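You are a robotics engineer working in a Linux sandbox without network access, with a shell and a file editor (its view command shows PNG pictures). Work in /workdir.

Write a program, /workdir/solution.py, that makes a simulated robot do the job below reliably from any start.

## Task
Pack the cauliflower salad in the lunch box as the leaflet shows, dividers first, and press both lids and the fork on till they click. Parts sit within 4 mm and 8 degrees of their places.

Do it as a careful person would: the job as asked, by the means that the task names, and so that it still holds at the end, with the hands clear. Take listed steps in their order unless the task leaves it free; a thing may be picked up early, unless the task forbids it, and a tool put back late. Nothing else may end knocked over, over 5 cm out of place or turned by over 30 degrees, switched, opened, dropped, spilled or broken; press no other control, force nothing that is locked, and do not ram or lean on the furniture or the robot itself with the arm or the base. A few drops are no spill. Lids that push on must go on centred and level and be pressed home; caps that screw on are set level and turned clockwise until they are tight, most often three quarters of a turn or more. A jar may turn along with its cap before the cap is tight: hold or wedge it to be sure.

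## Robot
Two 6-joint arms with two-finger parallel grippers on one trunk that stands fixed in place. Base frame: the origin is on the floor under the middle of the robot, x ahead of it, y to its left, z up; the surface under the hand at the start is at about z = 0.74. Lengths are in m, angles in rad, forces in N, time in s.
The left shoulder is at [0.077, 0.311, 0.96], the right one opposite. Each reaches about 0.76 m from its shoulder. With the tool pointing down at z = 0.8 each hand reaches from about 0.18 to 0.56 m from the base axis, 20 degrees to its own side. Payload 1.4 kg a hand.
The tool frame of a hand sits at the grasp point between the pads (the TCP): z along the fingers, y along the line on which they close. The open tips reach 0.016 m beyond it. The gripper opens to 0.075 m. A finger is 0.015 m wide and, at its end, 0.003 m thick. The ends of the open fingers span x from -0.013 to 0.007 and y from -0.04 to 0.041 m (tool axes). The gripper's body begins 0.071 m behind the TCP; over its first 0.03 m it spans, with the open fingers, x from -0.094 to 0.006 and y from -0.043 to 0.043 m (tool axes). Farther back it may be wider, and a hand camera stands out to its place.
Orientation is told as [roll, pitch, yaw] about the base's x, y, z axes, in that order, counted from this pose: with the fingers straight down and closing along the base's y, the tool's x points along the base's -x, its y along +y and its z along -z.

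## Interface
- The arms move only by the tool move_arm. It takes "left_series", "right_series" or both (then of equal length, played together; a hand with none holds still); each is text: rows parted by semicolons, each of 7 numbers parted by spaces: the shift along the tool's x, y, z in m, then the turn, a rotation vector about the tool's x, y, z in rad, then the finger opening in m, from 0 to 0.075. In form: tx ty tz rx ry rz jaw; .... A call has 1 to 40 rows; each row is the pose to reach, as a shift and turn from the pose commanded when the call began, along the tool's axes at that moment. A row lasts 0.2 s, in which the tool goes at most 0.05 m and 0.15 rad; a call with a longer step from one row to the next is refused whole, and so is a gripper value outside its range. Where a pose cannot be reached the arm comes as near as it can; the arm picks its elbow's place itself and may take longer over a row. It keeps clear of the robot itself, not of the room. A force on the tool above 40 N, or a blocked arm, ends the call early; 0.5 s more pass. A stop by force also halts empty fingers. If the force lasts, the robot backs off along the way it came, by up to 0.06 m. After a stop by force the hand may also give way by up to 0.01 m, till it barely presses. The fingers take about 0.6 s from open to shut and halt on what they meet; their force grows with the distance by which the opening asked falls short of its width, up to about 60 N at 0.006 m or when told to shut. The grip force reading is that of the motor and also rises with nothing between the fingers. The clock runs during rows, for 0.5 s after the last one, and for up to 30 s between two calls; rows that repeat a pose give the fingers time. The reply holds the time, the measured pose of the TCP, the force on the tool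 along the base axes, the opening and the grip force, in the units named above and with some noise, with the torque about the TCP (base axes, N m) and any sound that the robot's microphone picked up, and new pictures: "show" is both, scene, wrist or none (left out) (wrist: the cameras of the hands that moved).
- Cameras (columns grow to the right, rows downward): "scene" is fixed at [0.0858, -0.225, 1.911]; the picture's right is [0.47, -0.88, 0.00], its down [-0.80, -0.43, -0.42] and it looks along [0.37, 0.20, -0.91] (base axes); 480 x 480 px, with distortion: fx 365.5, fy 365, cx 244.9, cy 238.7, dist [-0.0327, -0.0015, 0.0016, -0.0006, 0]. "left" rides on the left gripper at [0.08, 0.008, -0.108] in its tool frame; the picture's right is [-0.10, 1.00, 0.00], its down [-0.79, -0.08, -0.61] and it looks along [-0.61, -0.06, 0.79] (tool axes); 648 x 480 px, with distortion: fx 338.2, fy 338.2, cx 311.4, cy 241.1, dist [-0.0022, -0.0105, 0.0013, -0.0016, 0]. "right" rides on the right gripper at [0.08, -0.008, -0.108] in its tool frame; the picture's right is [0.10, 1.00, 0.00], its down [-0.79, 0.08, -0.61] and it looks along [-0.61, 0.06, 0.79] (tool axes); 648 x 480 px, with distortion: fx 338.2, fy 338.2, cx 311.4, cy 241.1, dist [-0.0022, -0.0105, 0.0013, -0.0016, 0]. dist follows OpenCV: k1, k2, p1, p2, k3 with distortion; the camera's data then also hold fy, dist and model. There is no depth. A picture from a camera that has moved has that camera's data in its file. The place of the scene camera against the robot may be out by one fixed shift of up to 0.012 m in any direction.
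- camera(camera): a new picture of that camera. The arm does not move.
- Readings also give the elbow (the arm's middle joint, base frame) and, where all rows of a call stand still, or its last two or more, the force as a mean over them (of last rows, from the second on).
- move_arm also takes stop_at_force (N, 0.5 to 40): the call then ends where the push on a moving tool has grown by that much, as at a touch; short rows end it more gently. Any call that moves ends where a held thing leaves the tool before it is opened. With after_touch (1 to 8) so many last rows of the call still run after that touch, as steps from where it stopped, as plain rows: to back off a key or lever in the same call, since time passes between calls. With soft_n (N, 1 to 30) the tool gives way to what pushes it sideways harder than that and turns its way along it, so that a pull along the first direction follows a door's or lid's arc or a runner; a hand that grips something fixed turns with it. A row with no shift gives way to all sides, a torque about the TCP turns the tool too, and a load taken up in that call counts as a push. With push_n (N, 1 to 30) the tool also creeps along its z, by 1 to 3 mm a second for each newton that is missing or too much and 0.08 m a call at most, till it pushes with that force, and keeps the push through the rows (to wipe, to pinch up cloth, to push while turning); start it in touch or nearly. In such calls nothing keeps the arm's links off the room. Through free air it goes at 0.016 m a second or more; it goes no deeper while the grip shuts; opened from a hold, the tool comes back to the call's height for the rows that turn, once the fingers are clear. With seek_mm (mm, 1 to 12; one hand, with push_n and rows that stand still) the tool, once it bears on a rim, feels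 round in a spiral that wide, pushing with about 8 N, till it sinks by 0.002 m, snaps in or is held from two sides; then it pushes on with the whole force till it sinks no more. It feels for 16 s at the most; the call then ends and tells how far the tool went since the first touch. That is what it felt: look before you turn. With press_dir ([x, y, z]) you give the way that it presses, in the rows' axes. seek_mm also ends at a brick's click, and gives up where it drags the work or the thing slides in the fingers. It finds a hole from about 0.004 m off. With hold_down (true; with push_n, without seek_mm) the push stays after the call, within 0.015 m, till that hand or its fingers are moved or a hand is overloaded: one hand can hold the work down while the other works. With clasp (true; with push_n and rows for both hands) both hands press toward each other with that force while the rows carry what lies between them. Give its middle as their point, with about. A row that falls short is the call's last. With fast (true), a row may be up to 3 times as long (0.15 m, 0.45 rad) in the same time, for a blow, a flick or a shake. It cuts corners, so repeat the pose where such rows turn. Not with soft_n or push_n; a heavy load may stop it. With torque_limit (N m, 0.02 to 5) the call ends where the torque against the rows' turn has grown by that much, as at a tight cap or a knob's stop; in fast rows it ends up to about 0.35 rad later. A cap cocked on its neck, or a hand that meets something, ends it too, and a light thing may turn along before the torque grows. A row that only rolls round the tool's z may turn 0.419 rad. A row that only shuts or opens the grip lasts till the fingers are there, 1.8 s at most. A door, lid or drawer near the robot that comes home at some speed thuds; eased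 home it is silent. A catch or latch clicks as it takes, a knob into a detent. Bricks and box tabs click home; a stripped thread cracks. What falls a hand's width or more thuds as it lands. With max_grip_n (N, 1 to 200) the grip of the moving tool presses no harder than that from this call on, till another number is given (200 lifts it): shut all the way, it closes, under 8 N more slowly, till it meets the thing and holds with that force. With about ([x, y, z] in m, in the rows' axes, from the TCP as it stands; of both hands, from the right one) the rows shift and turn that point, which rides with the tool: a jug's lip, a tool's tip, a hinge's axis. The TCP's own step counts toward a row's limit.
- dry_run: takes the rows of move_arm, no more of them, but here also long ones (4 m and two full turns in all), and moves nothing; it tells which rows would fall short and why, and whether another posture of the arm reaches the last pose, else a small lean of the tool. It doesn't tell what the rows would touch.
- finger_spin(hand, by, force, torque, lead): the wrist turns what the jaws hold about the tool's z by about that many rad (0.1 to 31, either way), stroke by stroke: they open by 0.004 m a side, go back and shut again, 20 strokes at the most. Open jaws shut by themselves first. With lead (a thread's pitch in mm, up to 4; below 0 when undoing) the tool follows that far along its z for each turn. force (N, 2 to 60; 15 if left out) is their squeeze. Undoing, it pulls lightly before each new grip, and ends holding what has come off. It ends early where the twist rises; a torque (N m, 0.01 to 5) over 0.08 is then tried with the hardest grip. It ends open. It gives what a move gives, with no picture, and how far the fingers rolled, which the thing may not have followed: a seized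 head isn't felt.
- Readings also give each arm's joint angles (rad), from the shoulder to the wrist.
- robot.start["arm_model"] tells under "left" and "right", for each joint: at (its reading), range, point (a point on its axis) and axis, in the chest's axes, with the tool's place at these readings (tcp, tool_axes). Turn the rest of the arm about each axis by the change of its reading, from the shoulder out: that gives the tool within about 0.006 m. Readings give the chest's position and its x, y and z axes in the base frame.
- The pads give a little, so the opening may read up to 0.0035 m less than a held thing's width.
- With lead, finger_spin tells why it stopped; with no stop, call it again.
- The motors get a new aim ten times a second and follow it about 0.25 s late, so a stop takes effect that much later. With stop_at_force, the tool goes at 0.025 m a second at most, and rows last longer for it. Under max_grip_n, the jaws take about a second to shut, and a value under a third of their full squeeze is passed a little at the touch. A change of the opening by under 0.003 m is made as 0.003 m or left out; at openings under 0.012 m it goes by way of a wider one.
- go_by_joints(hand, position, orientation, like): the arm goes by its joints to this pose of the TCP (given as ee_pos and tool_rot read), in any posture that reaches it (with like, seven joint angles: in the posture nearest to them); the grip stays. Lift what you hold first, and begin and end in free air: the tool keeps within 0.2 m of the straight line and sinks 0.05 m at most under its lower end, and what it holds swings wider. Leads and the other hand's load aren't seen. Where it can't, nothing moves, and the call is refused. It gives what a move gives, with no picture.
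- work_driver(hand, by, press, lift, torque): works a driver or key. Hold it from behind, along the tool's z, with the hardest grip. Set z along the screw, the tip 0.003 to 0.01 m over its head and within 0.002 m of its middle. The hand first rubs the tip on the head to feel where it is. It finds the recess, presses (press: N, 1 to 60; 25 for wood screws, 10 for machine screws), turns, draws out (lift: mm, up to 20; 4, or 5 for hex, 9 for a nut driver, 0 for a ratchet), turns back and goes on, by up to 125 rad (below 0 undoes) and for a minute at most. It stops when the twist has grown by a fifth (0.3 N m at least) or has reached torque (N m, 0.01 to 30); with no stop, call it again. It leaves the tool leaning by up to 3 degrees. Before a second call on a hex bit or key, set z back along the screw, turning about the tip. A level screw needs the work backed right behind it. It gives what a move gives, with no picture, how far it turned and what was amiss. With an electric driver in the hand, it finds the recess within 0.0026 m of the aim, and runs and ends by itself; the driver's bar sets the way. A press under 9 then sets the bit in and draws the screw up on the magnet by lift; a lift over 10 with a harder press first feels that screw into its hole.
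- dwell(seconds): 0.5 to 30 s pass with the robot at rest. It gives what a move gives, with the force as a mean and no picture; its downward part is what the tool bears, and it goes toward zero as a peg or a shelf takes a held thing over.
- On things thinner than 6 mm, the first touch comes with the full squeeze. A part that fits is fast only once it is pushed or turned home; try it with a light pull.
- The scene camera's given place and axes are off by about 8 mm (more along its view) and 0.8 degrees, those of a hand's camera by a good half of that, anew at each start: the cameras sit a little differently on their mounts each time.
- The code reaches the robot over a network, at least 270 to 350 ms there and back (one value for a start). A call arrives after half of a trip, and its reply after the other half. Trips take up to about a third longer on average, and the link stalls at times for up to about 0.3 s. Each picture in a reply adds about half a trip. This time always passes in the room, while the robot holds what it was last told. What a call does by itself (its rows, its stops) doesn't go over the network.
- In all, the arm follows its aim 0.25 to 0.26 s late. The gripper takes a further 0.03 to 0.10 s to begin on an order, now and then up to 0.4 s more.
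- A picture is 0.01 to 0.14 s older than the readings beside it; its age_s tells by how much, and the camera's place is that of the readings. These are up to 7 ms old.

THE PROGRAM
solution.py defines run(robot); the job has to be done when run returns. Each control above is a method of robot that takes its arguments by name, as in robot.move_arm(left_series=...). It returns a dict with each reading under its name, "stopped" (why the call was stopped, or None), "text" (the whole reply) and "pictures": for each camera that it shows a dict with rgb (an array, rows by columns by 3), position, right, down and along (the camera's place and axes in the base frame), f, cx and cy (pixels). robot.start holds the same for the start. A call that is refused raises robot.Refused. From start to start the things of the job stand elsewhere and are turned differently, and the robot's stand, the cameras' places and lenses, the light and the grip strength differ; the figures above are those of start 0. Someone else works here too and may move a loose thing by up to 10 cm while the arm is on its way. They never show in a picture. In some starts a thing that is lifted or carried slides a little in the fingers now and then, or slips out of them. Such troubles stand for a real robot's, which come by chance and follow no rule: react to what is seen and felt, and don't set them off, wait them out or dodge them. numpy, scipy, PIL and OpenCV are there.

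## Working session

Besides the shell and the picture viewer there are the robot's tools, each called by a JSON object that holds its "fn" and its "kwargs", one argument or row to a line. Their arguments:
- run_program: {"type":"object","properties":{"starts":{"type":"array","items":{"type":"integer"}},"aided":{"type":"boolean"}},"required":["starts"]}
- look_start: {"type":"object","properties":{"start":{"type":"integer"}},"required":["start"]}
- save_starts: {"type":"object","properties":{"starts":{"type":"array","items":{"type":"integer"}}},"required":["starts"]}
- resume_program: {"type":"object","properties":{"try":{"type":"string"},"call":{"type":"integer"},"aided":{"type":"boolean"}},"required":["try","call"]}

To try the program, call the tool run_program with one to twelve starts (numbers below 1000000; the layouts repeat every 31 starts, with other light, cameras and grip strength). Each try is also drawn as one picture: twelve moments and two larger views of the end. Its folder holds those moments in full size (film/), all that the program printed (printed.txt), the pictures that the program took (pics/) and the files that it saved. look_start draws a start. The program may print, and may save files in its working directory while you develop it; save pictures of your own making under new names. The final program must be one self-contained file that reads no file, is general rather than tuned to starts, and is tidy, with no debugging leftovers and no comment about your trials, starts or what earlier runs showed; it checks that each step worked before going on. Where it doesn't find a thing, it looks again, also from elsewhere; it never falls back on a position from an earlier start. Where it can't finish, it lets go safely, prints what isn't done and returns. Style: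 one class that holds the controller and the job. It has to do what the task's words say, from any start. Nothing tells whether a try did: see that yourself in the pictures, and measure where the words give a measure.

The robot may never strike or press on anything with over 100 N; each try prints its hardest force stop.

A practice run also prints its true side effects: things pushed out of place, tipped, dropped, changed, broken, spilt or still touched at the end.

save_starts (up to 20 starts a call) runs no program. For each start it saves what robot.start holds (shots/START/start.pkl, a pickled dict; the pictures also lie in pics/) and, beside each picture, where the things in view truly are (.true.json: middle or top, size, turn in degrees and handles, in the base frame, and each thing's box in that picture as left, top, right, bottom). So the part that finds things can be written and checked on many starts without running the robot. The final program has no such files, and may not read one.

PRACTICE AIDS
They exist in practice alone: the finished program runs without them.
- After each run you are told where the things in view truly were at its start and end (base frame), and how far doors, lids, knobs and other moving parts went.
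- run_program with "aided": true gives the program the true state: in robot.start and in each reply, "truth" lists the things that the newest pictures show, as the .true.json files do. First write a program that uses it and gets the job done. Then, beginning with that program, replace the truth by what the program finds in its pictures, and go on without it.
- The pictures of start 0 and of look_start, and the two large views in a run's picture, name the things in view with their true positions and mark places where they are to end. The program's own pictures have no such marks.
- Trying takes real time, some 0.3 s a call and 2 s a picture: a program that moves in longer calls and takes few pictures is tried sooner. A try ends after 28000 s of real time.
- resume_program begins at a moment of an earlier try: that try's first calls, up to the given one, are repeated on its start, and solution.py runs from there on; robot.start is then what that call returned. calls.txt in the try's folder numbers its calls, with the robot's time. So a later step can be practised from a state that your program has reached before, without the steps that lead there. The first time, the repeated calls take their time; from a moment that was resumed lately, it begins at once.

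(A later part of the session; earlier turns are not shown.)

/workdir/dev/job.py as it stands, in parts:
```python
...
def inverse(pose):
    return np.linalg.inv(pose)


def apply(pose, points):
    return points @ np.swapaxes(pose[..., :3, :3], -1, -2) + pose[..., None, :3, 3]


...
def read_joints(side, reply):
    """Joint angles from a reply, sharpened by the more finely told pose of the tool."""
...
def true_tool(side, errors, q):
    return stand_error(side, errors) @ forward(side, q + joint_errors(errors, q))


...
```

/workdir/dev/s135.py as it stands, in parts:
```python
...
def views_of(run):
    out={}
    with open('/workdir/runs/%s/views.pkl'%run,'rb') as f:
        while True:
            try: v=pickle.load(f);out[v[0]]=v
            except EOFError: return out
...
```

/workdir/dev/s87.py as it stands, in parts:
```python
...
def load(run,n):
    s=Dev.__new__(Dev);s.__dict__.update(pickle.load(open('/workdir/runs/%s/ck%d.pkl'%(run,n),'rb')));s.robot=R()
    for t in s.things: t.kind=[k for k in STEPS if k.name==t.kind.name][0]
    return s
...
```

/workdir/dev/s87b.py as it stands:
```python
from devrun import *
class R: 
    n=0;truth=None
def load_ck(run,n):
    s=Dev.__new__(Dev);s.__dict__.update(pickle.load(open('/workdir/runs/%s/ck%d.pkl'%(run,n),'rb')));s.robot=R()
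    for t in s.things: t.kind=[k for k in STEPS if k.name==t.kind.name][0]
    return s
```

View /workdir/dev/a.png

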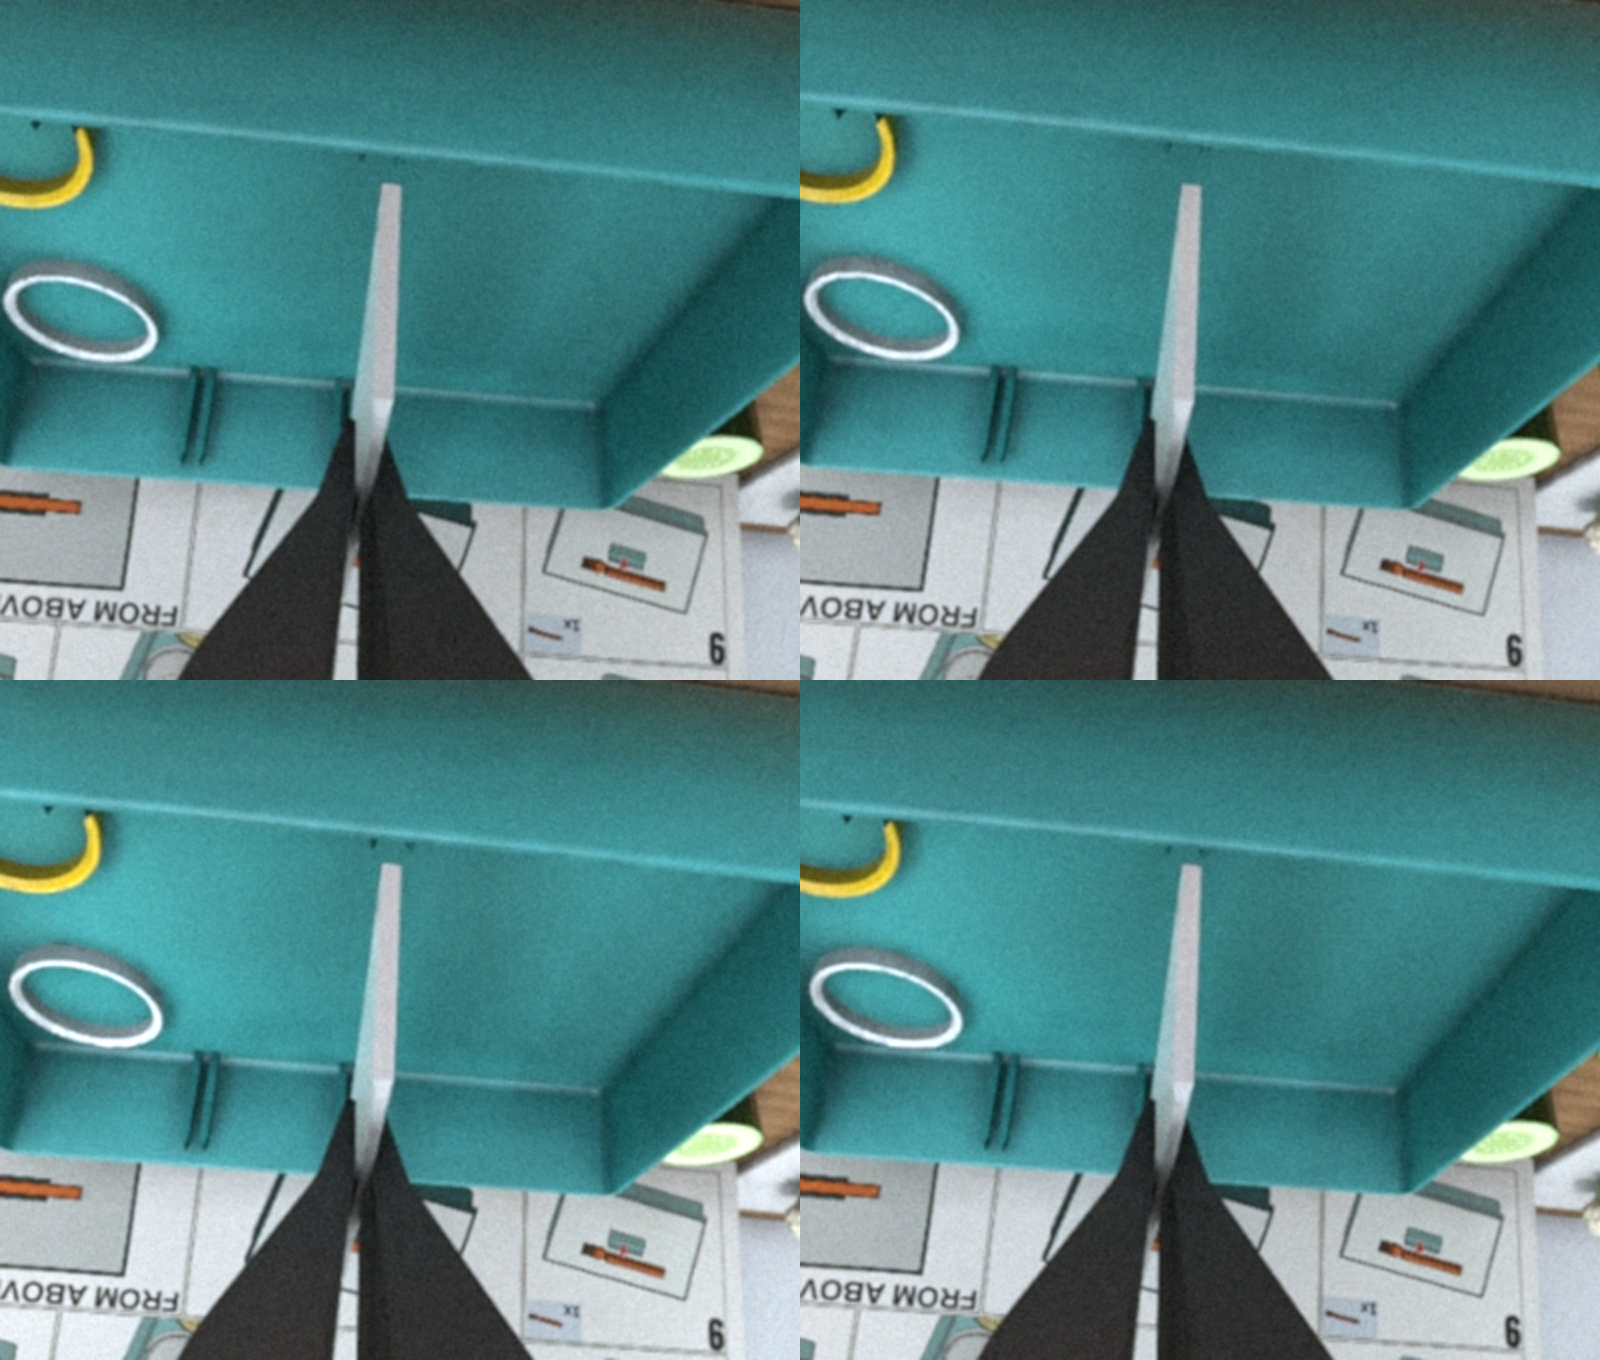

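```bash
cd /workdir/dev; cat > s139.py <<'E'
from s135 import *
offers=pickle.load(open('offers.pkl','rb'))
run=sys.argv[1];pick=[int(a) for a in sys.argv[2].split(',')]
L=load('/workdir/runs/'+run);V=views_of(run)
cks=sorted(int(os.path.basename(p)[2:-4]) for p in glob.glob('/workdir/runs/%s/ck*.pkl'%run));s=load_ck(run,cks[0])
O=[o for o in offers if o[0]==run]
for i in pick:
    _,g,n,r,d,att=O[i];print(i,g,n,np.round(r,1),d,att)
    _,side,pose,tool,box,things,grip,greys,width=V[g]
    box=V[min(k for k in V if k>g)][4] if 0 else box
    arm=s.left if side=='left' else s.right
    q0=read_joints(side,L[g-1][2]) if L[g-1][0]!='camera' else None
    for k in range(g-1,n+1):
        if L[k][0]=='camera': continue
        q=read_joints(side,L[k][2]);T=true_tool(side,arm.errors,q);P=inverse(box)@T@inverse(grip)
        ends=apply(P,np.array([[-.0775,0,0],[.0775,0,0]]));ends=ends[np.argsort(ends[:,0])];y=min(SLOTS,key=lambda y:abs(y-ends[0,1]))
        print('  ',k,'near',mm(ends[0]-(-.0775,y,0)),'far',mm(ends[1]-(.0775,y,0)),'dq',mm(q-q0),'F',np.round(L[k][2][side+'_ft_force']).tolist(),len(L[k][1].get(side+'_series','').split(';')))
E
OMP_NUM_THREADS=1 python s139.py 039_start16 0,1,2,3,5,14; OMP_NUM_THREADS=1 python s139.py 049_start162 0,2,10,11,12,17,18,19,20
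```

```text
0 97 103 [-1.3  1.6  0. ] (3.7, 3.4, 39.0) (3.0, 30.0, -0.0)
   96 near [-1.5, 1.4, 52.4] far [-1.5, 2.0, 52.3] dq [0.0, 0.0, 0.0, 0.0, 0.0, 0.0] F [-2.0, -0.0, -2.0] 4
   98 near [2.3, 3.7, 52.6] far [2.3, 4.5, 55.2] dq [0.5, -5.2, 12.2, -26.7, 0.1, -1.0] F [7.0, 4.0, 1.0] 6
   99 near [0.8, 2.9, 49.0] far [0.8, 3.5, 50.9] dq [0.5, -7.0, 29.8, -38.6, 0.0, -0.4] F [7.0, 3.0, -0.0] 4
   100 near [2.4, 3.8, 43.2] far [2.4, 4.6, 45.7] dq [0.7, 3.0, 34.2, -57.4, -0.0, -0.9] F [1.0, -1.0, 3.0] 5
   101 near [3.0, 4.1, 42.8] far [2.9, 4.7, 45.8] dq [0.6, 2.0, 38.1, -63.3, -0.1, -0.1] F [2.0, 2.0, 4.0] 3
   102 near [4.4, 5.2, 41.6] far [4.3, 6.1, 45.5] dq [1.1, 3.3, 41.5, -74.9, 0.9, -1.0] F [-1.0, 1.0, 4.0] 4
   103 near [4.8, 4.3, 41.3] far [4.8, 4.7, 45.5] dq [1.1, 3.8, 41.7, -75.2, -5.0, -0.9] F [-1.0, -0.0, 5.0] 5
1 115 121 [-1.3  1.6  1. ] (1.2, 2.9, 40.9) (3.0, 30.0, -0.0)
   114 near [-0.4, 1.8, 53.5] far [-0.4, 2.4, 54.0] dq [0.0, 0.0, 0.0, 0.0, 0.0, 0.0] F [4.0, 3.0, -2.0] 4
   116 near [2.1, 3.3, 51.4] far [2.1, 3.8, 53.7] dq [0.6, -2.3, 14.8, -25.8, -1.5, 1.0] F [6.0, 4.0, -0.0] 5
   117 near [1.2, 2.5, 48.8] far [1.2, 3.1, 50.6] dq [0.1, -1.6, 23.6, -31.7, -0.9, -0.1] F [4.0, 2.0, -1.0] 3
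   118 near [1.5, 2.8, 45.0] far [1.5, 3.2, 47.8] dq [0.6, -7.4, 50.9, -60.0, -2.0, 0.5] F [9.0, 6.0, 2.0] 6
   119 near [1.4, 2.8, 44.9] far [1.4, 3.4, 48.2] dq [0.7, -14.4, 65.6, -71.8, -1.5, -0.7] F [9.0, 6.0, 3.0] 4
   120 near [1.2, 3.3, 44.2] far [1.1, 4.1, 47.5] dq [2.4, -12.4, 64.5, -72.0, -3.3, -0.7] F [1.0, 1.0, 7.0] 5
   121 near [2.5, 1.7, 43.9] far [2.5, 2.5, 46.5] dq [-5.3, -9.9, 60.9, -71.6, 9.5, -3.3] F [-3.0, -0.0, 6.0] 5
2 123 129 [-2.4  0.6  0. ] (0.8, 0.9, 39.6) (3.0, 30.0, -0.0)
   122 near [-1.0, -0.6, 50.4] far [-1.0, 0.7, 50.1] dq [0.0, 0.0, 0.0, 0.0, 0.0, 0.0] F [-8.0, -5.0, -1.0] 7
   124 near [2.0, 1.0, 50.9] far [2.0, 2.1, 52.6] dq [-0.5, -4.4, 8.4, -19.1, 0.9, 1.2] F [3.0, 2.0, 2.0] 5
   125 near [0.1, 1.0, 47.2] far [0.0, 0.8, 48.2] dq [0.0, -5.8, 25.5, -29.0, -0.4, 11.0] F [0.0, -0.0, 1.0] 4
   126 near [0.6, 1.3, 43.6] far [0.6, 0.9, 45.2] dq [-0.5, -7.3, 43.4, -50.3, 0.7, 11.7] F [2.0, 2.0, 5.0] 5
   127 near [0.6, 1.3, 43.4] far [0.5, 0.9, 45.0] dq [-0.6, -7.5, 44.5, -51.3, 1.1, 12.2] F [3.0, 3.0, 7.0] 3
   128 near [0.9, 1.6, 43.2] far [0.8, 1.2, 44.8] dq [-0.5, -5.5, 41.6, -50.8, 1.1, 12.3] F [-2.0, -1.0, 6.0] 4
   129 near [0.8, 1.5, 43.2] far [0.8, 1.2, 44.9] dq [-0.5, -6.3, 43.3, -52.1, 1.1, 12.2] F [-0.0, -0.0, 7.0] 4
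3 136 142 [0.6 0.5 0. ] (3.5, 2.2, 41.9) (3.0, 30.0, -0.0)
   135 near [1.0, -1.7, 53.8] far [1.0, -1.5, 52.6] dq [0.0, 0.0, 0.0, 0.0, 0.0, 0.0] F [-6.0, -3.0, -1.0] 4
   137 near [5.1, 0.4, 50.8] far [5.1, 0.7, 52.6] dq [-0.5, -5.0, 24.6, -41.2, 1.1, -0.4] F [2.0, 2.0, 3.0] 6
   138 near [3.0, -1.0, 47.2] far [3.0, -0.7, 47.9] dq [-0.5, -4.3, 36.4, -45.5, 0.5, -0.4] F [-2.0, -1.0, 1.0] 3
   139 near [5.8, 1.1, 45.0] far [5.7, 1.4, 48.0] dq [1.2, -7.5, 54.0, -75.8, -1.8, 0.7] F [1.0, 1.0, 3.0] 6
   140 near [6.0, 0.6, 44.5] far [5.9, 0.8, 47.5] dq [0.3, -8.0, 57.1, -79.0, -1.6, 0.0] F [2.0, 2.0, 4.0] 4
   141 near [6.1, 0.8, 44.2] far [6.1, 1.0, 47.0] dq [0.2, -5.0, 52.2, -76.1, -1.0, 0.2] F [-4.0, -2.0, 4.0] 4
   142 near [6.2, 0.9, 44.1] far [6.1, 1.1, 46.9] dq [0.2, -4.6, 51.9, -76.4, -1.0, 0.2] F [-4.0, -2.0, 4.0] 4
5 159 165 [-0.4 -0.5  0. ] (7.2, 3.9, 40.5) (3.0, 30.0, -0.0)
   158 near [0.1, -3.5, 52.0] far [0.1, -3.2, 51.3] dq [0.0, 0.0, 0.0, 0.0, 0.0, 0.0] F [-9.0, -5.0, -2.0] 6
   160 near [5.3, -0.8, 50.6] far [5.3, -0.5, 53.6] dq [0.0, -5.2, 19.1, -39.6, -0.4, -0.5] F [2.0, 1.0, 2.0] 5
   161 near [4.0, -1.6, 49.2] far [4.0, -1.2, 51.6] dq [0.3, -5.7, 25.3, -40.8, -1.2, -1.0] F [2.0, 1.0, 3.0] 3
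   162 near [3.5, -1.7, 45.6] far [3.5, -1.2, 47.5] dq [0.6, 0.3, 27.1, -45.0, -0.9, -1.5] F [-1.0, 0.0, 3.0] 4
   163 near [9.6, 0.6, 41.9] far [9.5, 0.6, 48.2] dq [0.9, -4.2, 55.8, -98.9, -6.7, -0.4] F [5.0, 3.0, 2.0] 5
   164 near [9.3, 1.6, 42.1] far [9.2, 1.3, 47.2] dq [-0.3, 2.8, 40.6, -85.7, 0.3, 4.7] F [-9.0, -7.0, 0.0] 6
   165 near [8.9, 1.6, 42.5] far [8.8, 1.2, 47.4] dq [0.8, 5.6, 32.8, -77.3, -2.2, 5.4] F [-7.0, -5.0, 2.0] 4
14 271 278 [-3.4 -0.3  0. ] (0.3, -0.5, 0.8) (3.0, 30.0, -0.0)
   270 near [-2.6, -2.6, 54.0] far [-2.6, -3.1, 53.9] dq [0.0, 0.0, 0.0, 0.0, 0.0, 0.0] F [6.0, 4.0, -1.0] 4
   272 near [-0.0, -0.6, 52.6] far [-0.0, -1.4, 54.4] dq [0.8, -1.8, 11.0, -22.6, -0.8, 2.2] F [9.0, 5.0, -0.0] 6
   273 near [-0.3, -1.6, 48.5] far [-0.3, -2.3, 50.5] dq [-0.2, -4.3, 32.3, -42.8, -0.8, 1.4] F [9.0, 6.0, 0.0] 4
   274 near [0.4, -1.0, 39.7] far [0.4, -1.9, 40.5] dq [0.5, 23.5, 12.4, -41.9, -2.0, 1.9] F [-10.0, -6.0, -0.0] 5
   275 near [-0.6, -0.8, 39.9] far [-0.6, -1.2, 40.2] dq [0.4, 20.5, 17.5, -42.9, 2.7, 0.6] F [-4.0, -2.0, 1.0] 4
   276 near [-2.5, -0.9, 32.1] far [-2.5, -0.9, 31.7] dq [0.3, 23.7, 42.2, -67.5, 7.7, 1.0] F [1.0, 1.0, 2.0] 5
   277 near [-2.4, -0.7, 17.3] far [-2.4, -0.9, 16.3] dq [0.9, 49.9, 50.1, -96.9, 6.9, 2.2] F [1.0, 1.0, 3.0] 4
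   278 near [-2.6, -1.1, 4.1] far [-2.6, -1.5, 4.7] dq [0.6, 49.7, 106.2, -164.2, 6.7, 3.3] F [0.0, 1.0, 3.0] 8
0 123 134 [ 0.  -0.5  2. ] (0.9, -0.2, 21.2) (0.0, 31.0, -0.0)
   122 near [-4.0, -2.5, 37.6] far [-4.0, -2.5, 35.1] dq [0.0, 0.0, 0.0, 0.0, 0.0, 0.0] F [3.0, 4.0, -2.0] 8
   124 near [-2.0, -0.1, 53.8] far [-2.0, -0.0, 53.8] dq [-0.2, -33.2, 4.3, 4.5, 0.9, -0.5] F [5.0, 4.0, -2.0] 6
   125 near [-4.1, -1.7, 53.2] far [-4.1, -1.7, 52.0] dq [0.2, -32.8, 4.2, 14.3, 1.4, 0.0] F [5.0, 5.0, -1.0] 4
   126 near [-2.8, -1.1, 58.2] far [-2.8, -1.0, 58.0] dq [-0.2, -37.2, -6.1, 22.1, -0.1, -0.8] F [3.0, 3.0, -3.0] 4
   127 near [-3.8, -1.3, 55.6] far [-3.8, -1.4, 54.8] dq [0.2, -35.4, 0.4, 17.9, 1.1, 1.0] F [-8.0, -9.0, -1.0] 4
   128 near [-5.4, -4.1, 38.9] far [-5.4, -4.2, 36.7] dq [-0.5, -24.1, 42.5, -21.6, 0.6, -0.2] F [4.0, 4.0, 2.0] 6
   129 near [-3.0, -1.8, 51.3] far [-3.0, -1.9, 50.8] dq [-0.8, -33.9, 14.5, 1.5, 0.0, -0.1] F [-8.0, -9.0, -1.0] 6
   130 near [-4.2, -3.1, 40.0] far [-4.2, -3.4, 38.8] dq [0.9, -23.5, 38.0, -22.9, -4.8, 1.2] F [2.0, 2.0, 3.0] 7
   131 near [-5.0, -4.2, 28.6] far [-5.0, -4.8, 27.2] dq [1.1, -18.8, 73.5, -59.1, -6.0, 2.5] F [3.0, 5.0, 2.0] 5
   132 near [-0.7, -0.3, 36.9] far [-0.7, -1.0, 37.9] dq [0.2, -26.5, 59.1, -59.5, -5.9, 2.7] F [-6.0, -6.0, -2.0] 4
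   133 near [-5.1, -4.6, 10.4] far [-5.1, -5.1, 9.4] dq [0.9, -11.9, 133.7, -130.7, -5.1, 2.2] F [5.0, 5.0, 0.0] 8
   134 near [-1.5, -2.0, 26.2] far [-1.5, -2.7, 26.6] dq [-0.8, -20.8, 89.7, -90.5, -5.0, 1.4] F [-4.0, -4.0, -1.0] 6
2 151 160 [ 0.  -0.5  1. ] (9.8, 8.2, 26.3) (0.0, 31.0, -0.0)
   150 near [-0.3, -0.7, 54.7] far [-0.3, -0.6, 54.9] dq [0.0, 0.0, 0.0, 0.0, 0.0, 0.0] F [8.0, 9.0, -0.0] 3
   152 near [-0.8, -0.6, 55.8] far [-0.8, -0.4, 56.0] dq [0.8, -3.7, 3.2, 0.0, -0.2, 0.4] F [5.0, 6.0, -2.0] 4
   153 near [-2.0, -2.5, 46.2] far [-2.0, -2.4, 45.3] dq [-0.8, -0.9, 34.4, -26.0, 2.6, 0.3] F [9.0, 7.0, 0.0] 5
   154 near [1.7, 0.3, 50.3] far [1.7, 0.4, 51.8] dq [-1.1, -9.0, 37.3, -41.2, 0.3, -0.6] F [-1.0, -2.0, -2.0] 4
   155 near [4.8, 1.2, 44.6] far [4.8, 0.6, 49.0] dq [0.2, -15.8, 76.6, -89.1, -12.0, 0.5] F [3.0, 3.0, -0.0] 5
   156 near [1.9, 1.5, 44.1] far [1.9, 1.6, 46.3] dq [1.0, -6.4, 57.5, -67.6, -2.2, 0.5] F [-8.0, -10.0, 0.0] 6
   157 near [3.3, 2.8, 43.6] far [3.3, 2.8, 45.9] dq [0.4, 4.9, 37.6, -60.4, -1.5, 1.1] F [-3.0, -3.0, 4.0] 4
   158 near [12.8, 7.6, 36.4] far [12.5, 6.7, 44.4] dq [0.4, 10.2, 64.3, -130.4, -18.0, -0.6] F [1.0, 2.0, 3.0] 6
   159 near [12.6, 7.6, 32.4] far [12.4, 6.7, 40.5] dq [1.0, 13.2, 74.2, -142.8, -18.7, -0.2] F [4.0, 6.0, 6.0] 6
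   160 near [11.9, 8.3, 32.0] far [11.7, 7.8, 40.4] dq [2.7, 8.1, 86.4, -153.0, -18.6, -0.9] F [5.0, 5.0, 5.0] 5
10 219 225 [-0.4  0.5  1. ] (5.6, 5.2, 37.3) (-2.0, 43.0, -0.0)
   218 near [-1.1, 0.6, 53.5] far [-1.1, 1.2, 52.7] dq [0.0, 0.0, 0.0, 0.0, 0.0, 0.0] F [-1.0, -1.0, 1.0] 4
   220 near [-2.2, -1.3, 50.5] far [-2.2, -0.7, 48.8] dq [-0.6, 0.7, 8.9, -1.7, 0.3, -0.8] F [-1.0, -2.0, 2.0] 5
   221 near [-1.5, -0.2, 49.2] far [-1.5, 0.3, 48.1] dq [-0.1, 1.5, 14.0, -12.6, -0.7, 0.2] F [0.0, 1.0, 1.0] 4
   222 near [-1.5, -1.0, 37.5] far [-1.5, -0.6, 36.7] dq [0.0, 7.2, 49.3, -53.7, -3.0, 0.0] F [3.0, 3.0, 2.0] 6
   223 near [2.9, 3.5, 45.0] far [2.8, 3.9, 46.8] dq [-0.3, 2.3, 34.8, -59.3, -4.2, -1.1] F [-3.0, -4.0, -1.0] 4
   224 near [5.8, 6.8, 40.7] far [5.7, 8.0, 45.2] dq [2.0, 4.3, 53.7, -102.1, -8.6, -7.6] F [3.0, 5.0, 5.0] 6
   225 near [5.2, 7.0, 40.5] far [5.2, 7.9, 44.8] dq [2.6, 5.5, 51.4, -98.5, -9.1, -4.9] F [7.0, 6.0, 4.0] 5
11 237 247 [ 0.4 -0.5  3. ] (8.0, 6.8, 40.7) (-3.0, 43.0, -0.0)
   236 near [-5.6, -6.8, 28.3] far [-5.6, -7.2, 24.5] dq [0.0, 0.0, 0.0, 0.0, 0.0, 0.0] F [2.0, 2.0, -1.0] 7
   238 near [-5.1, -5.8, 57.8] far [-5.1, -6.8, 57.6] dq [-0.2, -86.9, 62.0, -9.2, -1.9, 5.1] F [7.0, 7.0, -1.0] 10
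   239 near [-7.9, -6.2, 54.9] far [-7.9, -6.3, 53.0] dq [0.1, -89.6, 76.6, -14.2, 8.4, 4.4] F [6.0, 6.0, -2.0] 4
   240 near [-8.2, -5.2, 54.9] far [-8.2, -5.2, 53.1] dq [0.7, -92.2, 82.0, -19.7, 11.0, 6.5] F [-1.0, -1.0, -2.0] 4
   241 near [-3.0, -2.0, 56.3] far [-3.0, -2.8, 57.7] dq [0.4, -89.3, 76.4, -39.2, 0.8, 6.4] F [7.0, 8.0, -1.0] 4
   242 near [-4.3, -5.6, 46.9] far [-4.3, -6.8, 47.7] dq [-1.2, -96.6, 126.6, -74.8, -0.9, 6.2] F [6.0, 7.0, -0.0] 6
   243 near [-4.8, -3.7, 50.5] far [-4.9, -4.8, 51.4] dq [1.3, -93.4, 105.8, -57.4, -1.0, 8.5] F [-8.0, -11.0, -0.0] 6
   244 near [-0.6, 0.5, 50.5] far [-0.6, -0.6, 53.6] dq [0.7, -87.5, 99.3, -78.7, -1.5, 7.2] F [-4.0, -4.0, 1.0] 5
   245 near [3.4, 4.0, 43.0] far [3.3, 2.4, 49.1] dq [2.3, -80.6, 121.8, -129.6, -10.7, 7.5] F [6.0, 7.0, 4.0] 6
   246 near [3.9, 4.3, 41.4] far [3.8, 2.8, 48.6] dq [3.2, -86.9, 142.8, -151.8, -14.0, 5.3] F [6.0, 8.0, 5.0] 5
   247 near [2.9, 2.9, 43.7] far [2.8, 2.4, 48.4] dq [-0.3, -77.8, 111.7, -117.4, -1.4, 1.3] F [-6.0, -8.0, 1.0] 8
12 259 265 [-1.7 -1.6  0. ] (4.8, 5.5, 40.6) (-4.0, 43.0, -0.0)
   258 near [-3.0, -1.6, 53.5] far [-3.0, -1.4, 52.8] dq [0.0, 0.0, 0.0, 0.0, 0.0, 0.0] F [5.0, 6.0, -1.0] 4
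   260 near [0.2, -1.5, 51.5] far [0.2, -2.3, 52.7] dq [-1.7, 1.3, 8.0, -18.6, -8.7, 0.5] F [9.0, 10.0, -1.0] 4
   261 near [-0.9, -2.4, 45.5] far [-0.9, -3.4, 46.3] dq [-0.9, 3.0, 28.0, -35.7, -10.0, 2.0] F [8.0, 9.0, -1.0] 5
   262 near [0.7, -0.7, 44.1] far [0.7, -1.5, 45.9] dq [-1.0, 5.4, 30.6, -50.0, -10.1, 1.4] F [-6.0, -8.0, 1.0] 5
   263 near [0.4, -1.0, 43.9] far [0.4, -2.0, 45.3] dq [-1.3, 6.2, 29.4, -47.1, -9.4, 2.4] F [-9.0, -10.0, 0.0] 5
   264 near [5.8, 3.8, 41.9] far [5.7, 2.4, 46.2] dq [-1.9, 14.8, 26.8, -79.0, -13.9, 2.3] F [-8.0, -9.0, 1.0] 5
   265 near [4.6, 5.3, 42.6] far [4.5, 4.6, 45.8] dq [-0.3, 27.7, -3.8, -54.5, -8.3, 2.2] F [-5.0, -5.0, 2.0] 5
17 363 367 [ 2.1 -1.   1. ] (8.7, -5.1, 43.0) (-5.0, 22.0, 0.0)
   362 near [-0.7, -1.5, 53.6] far [-0.7, -2.0, 52.9] dq [0.0, 0.0, 0.0, 0.0, 0.0, 0.0] F [-8.0, 5.0, 0.0] 4
   364 near [3.5, -3.8, 53.2] far [3.5, -4.6, 55.1] dq [-0.5, -3.9, 9.8, -25.3, -0.3, 0.8] F [-1.0, 0.0, 2.0] 6
   365 near [2.3, -3.5, 50.0] far [2.3, -4.3, 51.5] dq [-1.1, -6.5, 27.5, -37.7, -0.0, 0.7] F [2.0, -1.0, 2.0] 4
   366 near [9.4, -6.8, 45.8] far [9.3, -7.6, 51.8] dq [-1.4, -9.4, 50.9, -89.4, 1.5, 0.6] F [4.0, -2.0, 4.0] 5
   367 near [9.3, -6.6, 45.6] far [9.2, -7.3, 51.4] dq [-0.9, -9.0, 50.8, -88.8, 0.8, 0.8] F [1.0, -1.0, 4.0] 5
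18 374 378 [ 1.1 -1.1  1. ] (6.7, -5.0, 43.4) (-5.0, 22.0, -0.0)
   373 near [-1.7, -1.3, 52.4] far [-1.7, -2.3, 51.2] dq [0.0, 0.0, 0.0, 0.0, 0.0, 0.0] F [-2.0, 2.0, -3.0] 4
   375 near [2.0, -3.0, 50.5] far [2.0, -4.0, 52.1] dq [-0.1, -8.1, 23.3, -34.3, 0.9, -0.1] F [8.0, -6.0, 0.0] 5
   376 near [3.1, -3.7, 49.4] far [3.1, -4.9, 51.9] dq [-0.4, -12.0, 35.7, -49.9, 0.4, 0.5] F [9.0, -4.0, 2.0] 3
   377 near [8.1, -6.4, 45.7] far [8.0, -7.6, 51.9] dq [-0.8, -21.7, 70.1, -101.4, 0.6, 0.4] F [10.0, -5.0, 2.0] 6
   378 near [7.4, -6.2, 45.6] far [7.4, -7.5, 50.9] dq [-1.3, -13.3, 53.9, -86.7, 1.2, 0.7] F [-7.0, 4.0, 0.0] 7
19 385 390 [ 0.2 -2.2  1. ] (6.3, -3.5, 39.9) (-5.0, 22.0, 0.0)
   384 near [-1.9, -2.0, 50.5] far [-1.9, -1.8, 48.9] dq [0.0, 0.0, 0.0, 0.0, 0.0, 0.0] F [-7.0, 5.0, -0.0] 5
   386 near [-0.8, -1.8, 49.2] far [-0.8, -3.2, 48.6] dq [-0.6, -4.6, 13.9, -16.7, 0.2, 10.2] F [-2.0, 2.0, 2.0] 5
   387 near [5.6, -4.4, 42.1] far [5.6, -5.9, 45.6] dq [0.2, -9.4, 52.0, -79.1, -0.4, 11.8] F [2.0, -2.0, 5.0] 5
   388 near [5.1, -4.6, 41.9] far [5.1, -5.5, 45.4] dq [-0.3, -12.1, 58.1, -82.2, 1.1, 7.6] F [6.0, -3.0, 6.0] 5
   389 near [5.3, -4.6, 41.6] far [5.3, -5.4, 45.0] dq [-0.5, -8.4, 52.1, -78.5, 2.5, 7.3] F [-1.0, 1.0, 5.0] 4
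   390 near [5.5, -5.1, 41.7] far [5.5, -5.9, 45.2] dq [-1.2, -7.7, 50.5, -78.6, 2.5, 6.8] F [-2.0, 2.0, 5.0] 4
20 400 405 [-1.6  0.9  1. ] (4.0, -2.8, 43.9) (-4.0, 22.0, 0.0)
   399 near [-2.6, 0.5, 54.2] far [-2.6, -0.0, 53.6] dq [0.0, 0.0, 0.0, 0.0, 0.0, 0.0] F [3.0, -1.0, -2.0] 4
   401 near [-1.2, 1.0, 54.5] far [-1.2, 1.0, 54.3] dq [1.2, 4.1, -9.4, 3.6, 3.3, -1.1] F [-0.0, 0.0, -2.0] 4
   402 near [3.2, -2.0, 54.4] far [3.2, -2.1, 57.4] dq [0.1, -6.9, 13.2, -31.5, 3.1, -1.2] F [10.0, -6.0, 1.0] 5
   403 near [2.3, -1.3, 51.4] far [2.3, -1.3, 53.9] dq [0.8, -7.9, 26.8, -40.4, 2.3, -1.2] F [6.0, -4.0, -0.0] 4
   404 near [4.6, -2.4, 48.0] far [4.6, -2.4, 52.1] dq [0.6, -12.2, 48.9, -69.3, 3.3, -1.4] F [7.0, -5.0, 0.0] 5
   405 near [4.8, -1.9, 47.3] far [4.8, -1.9, 51.1] dq [1.2, -6.5, 40.5, -64.1, 4.1, -0.6] F [-2.0, 1.0, 3.0] 5
```

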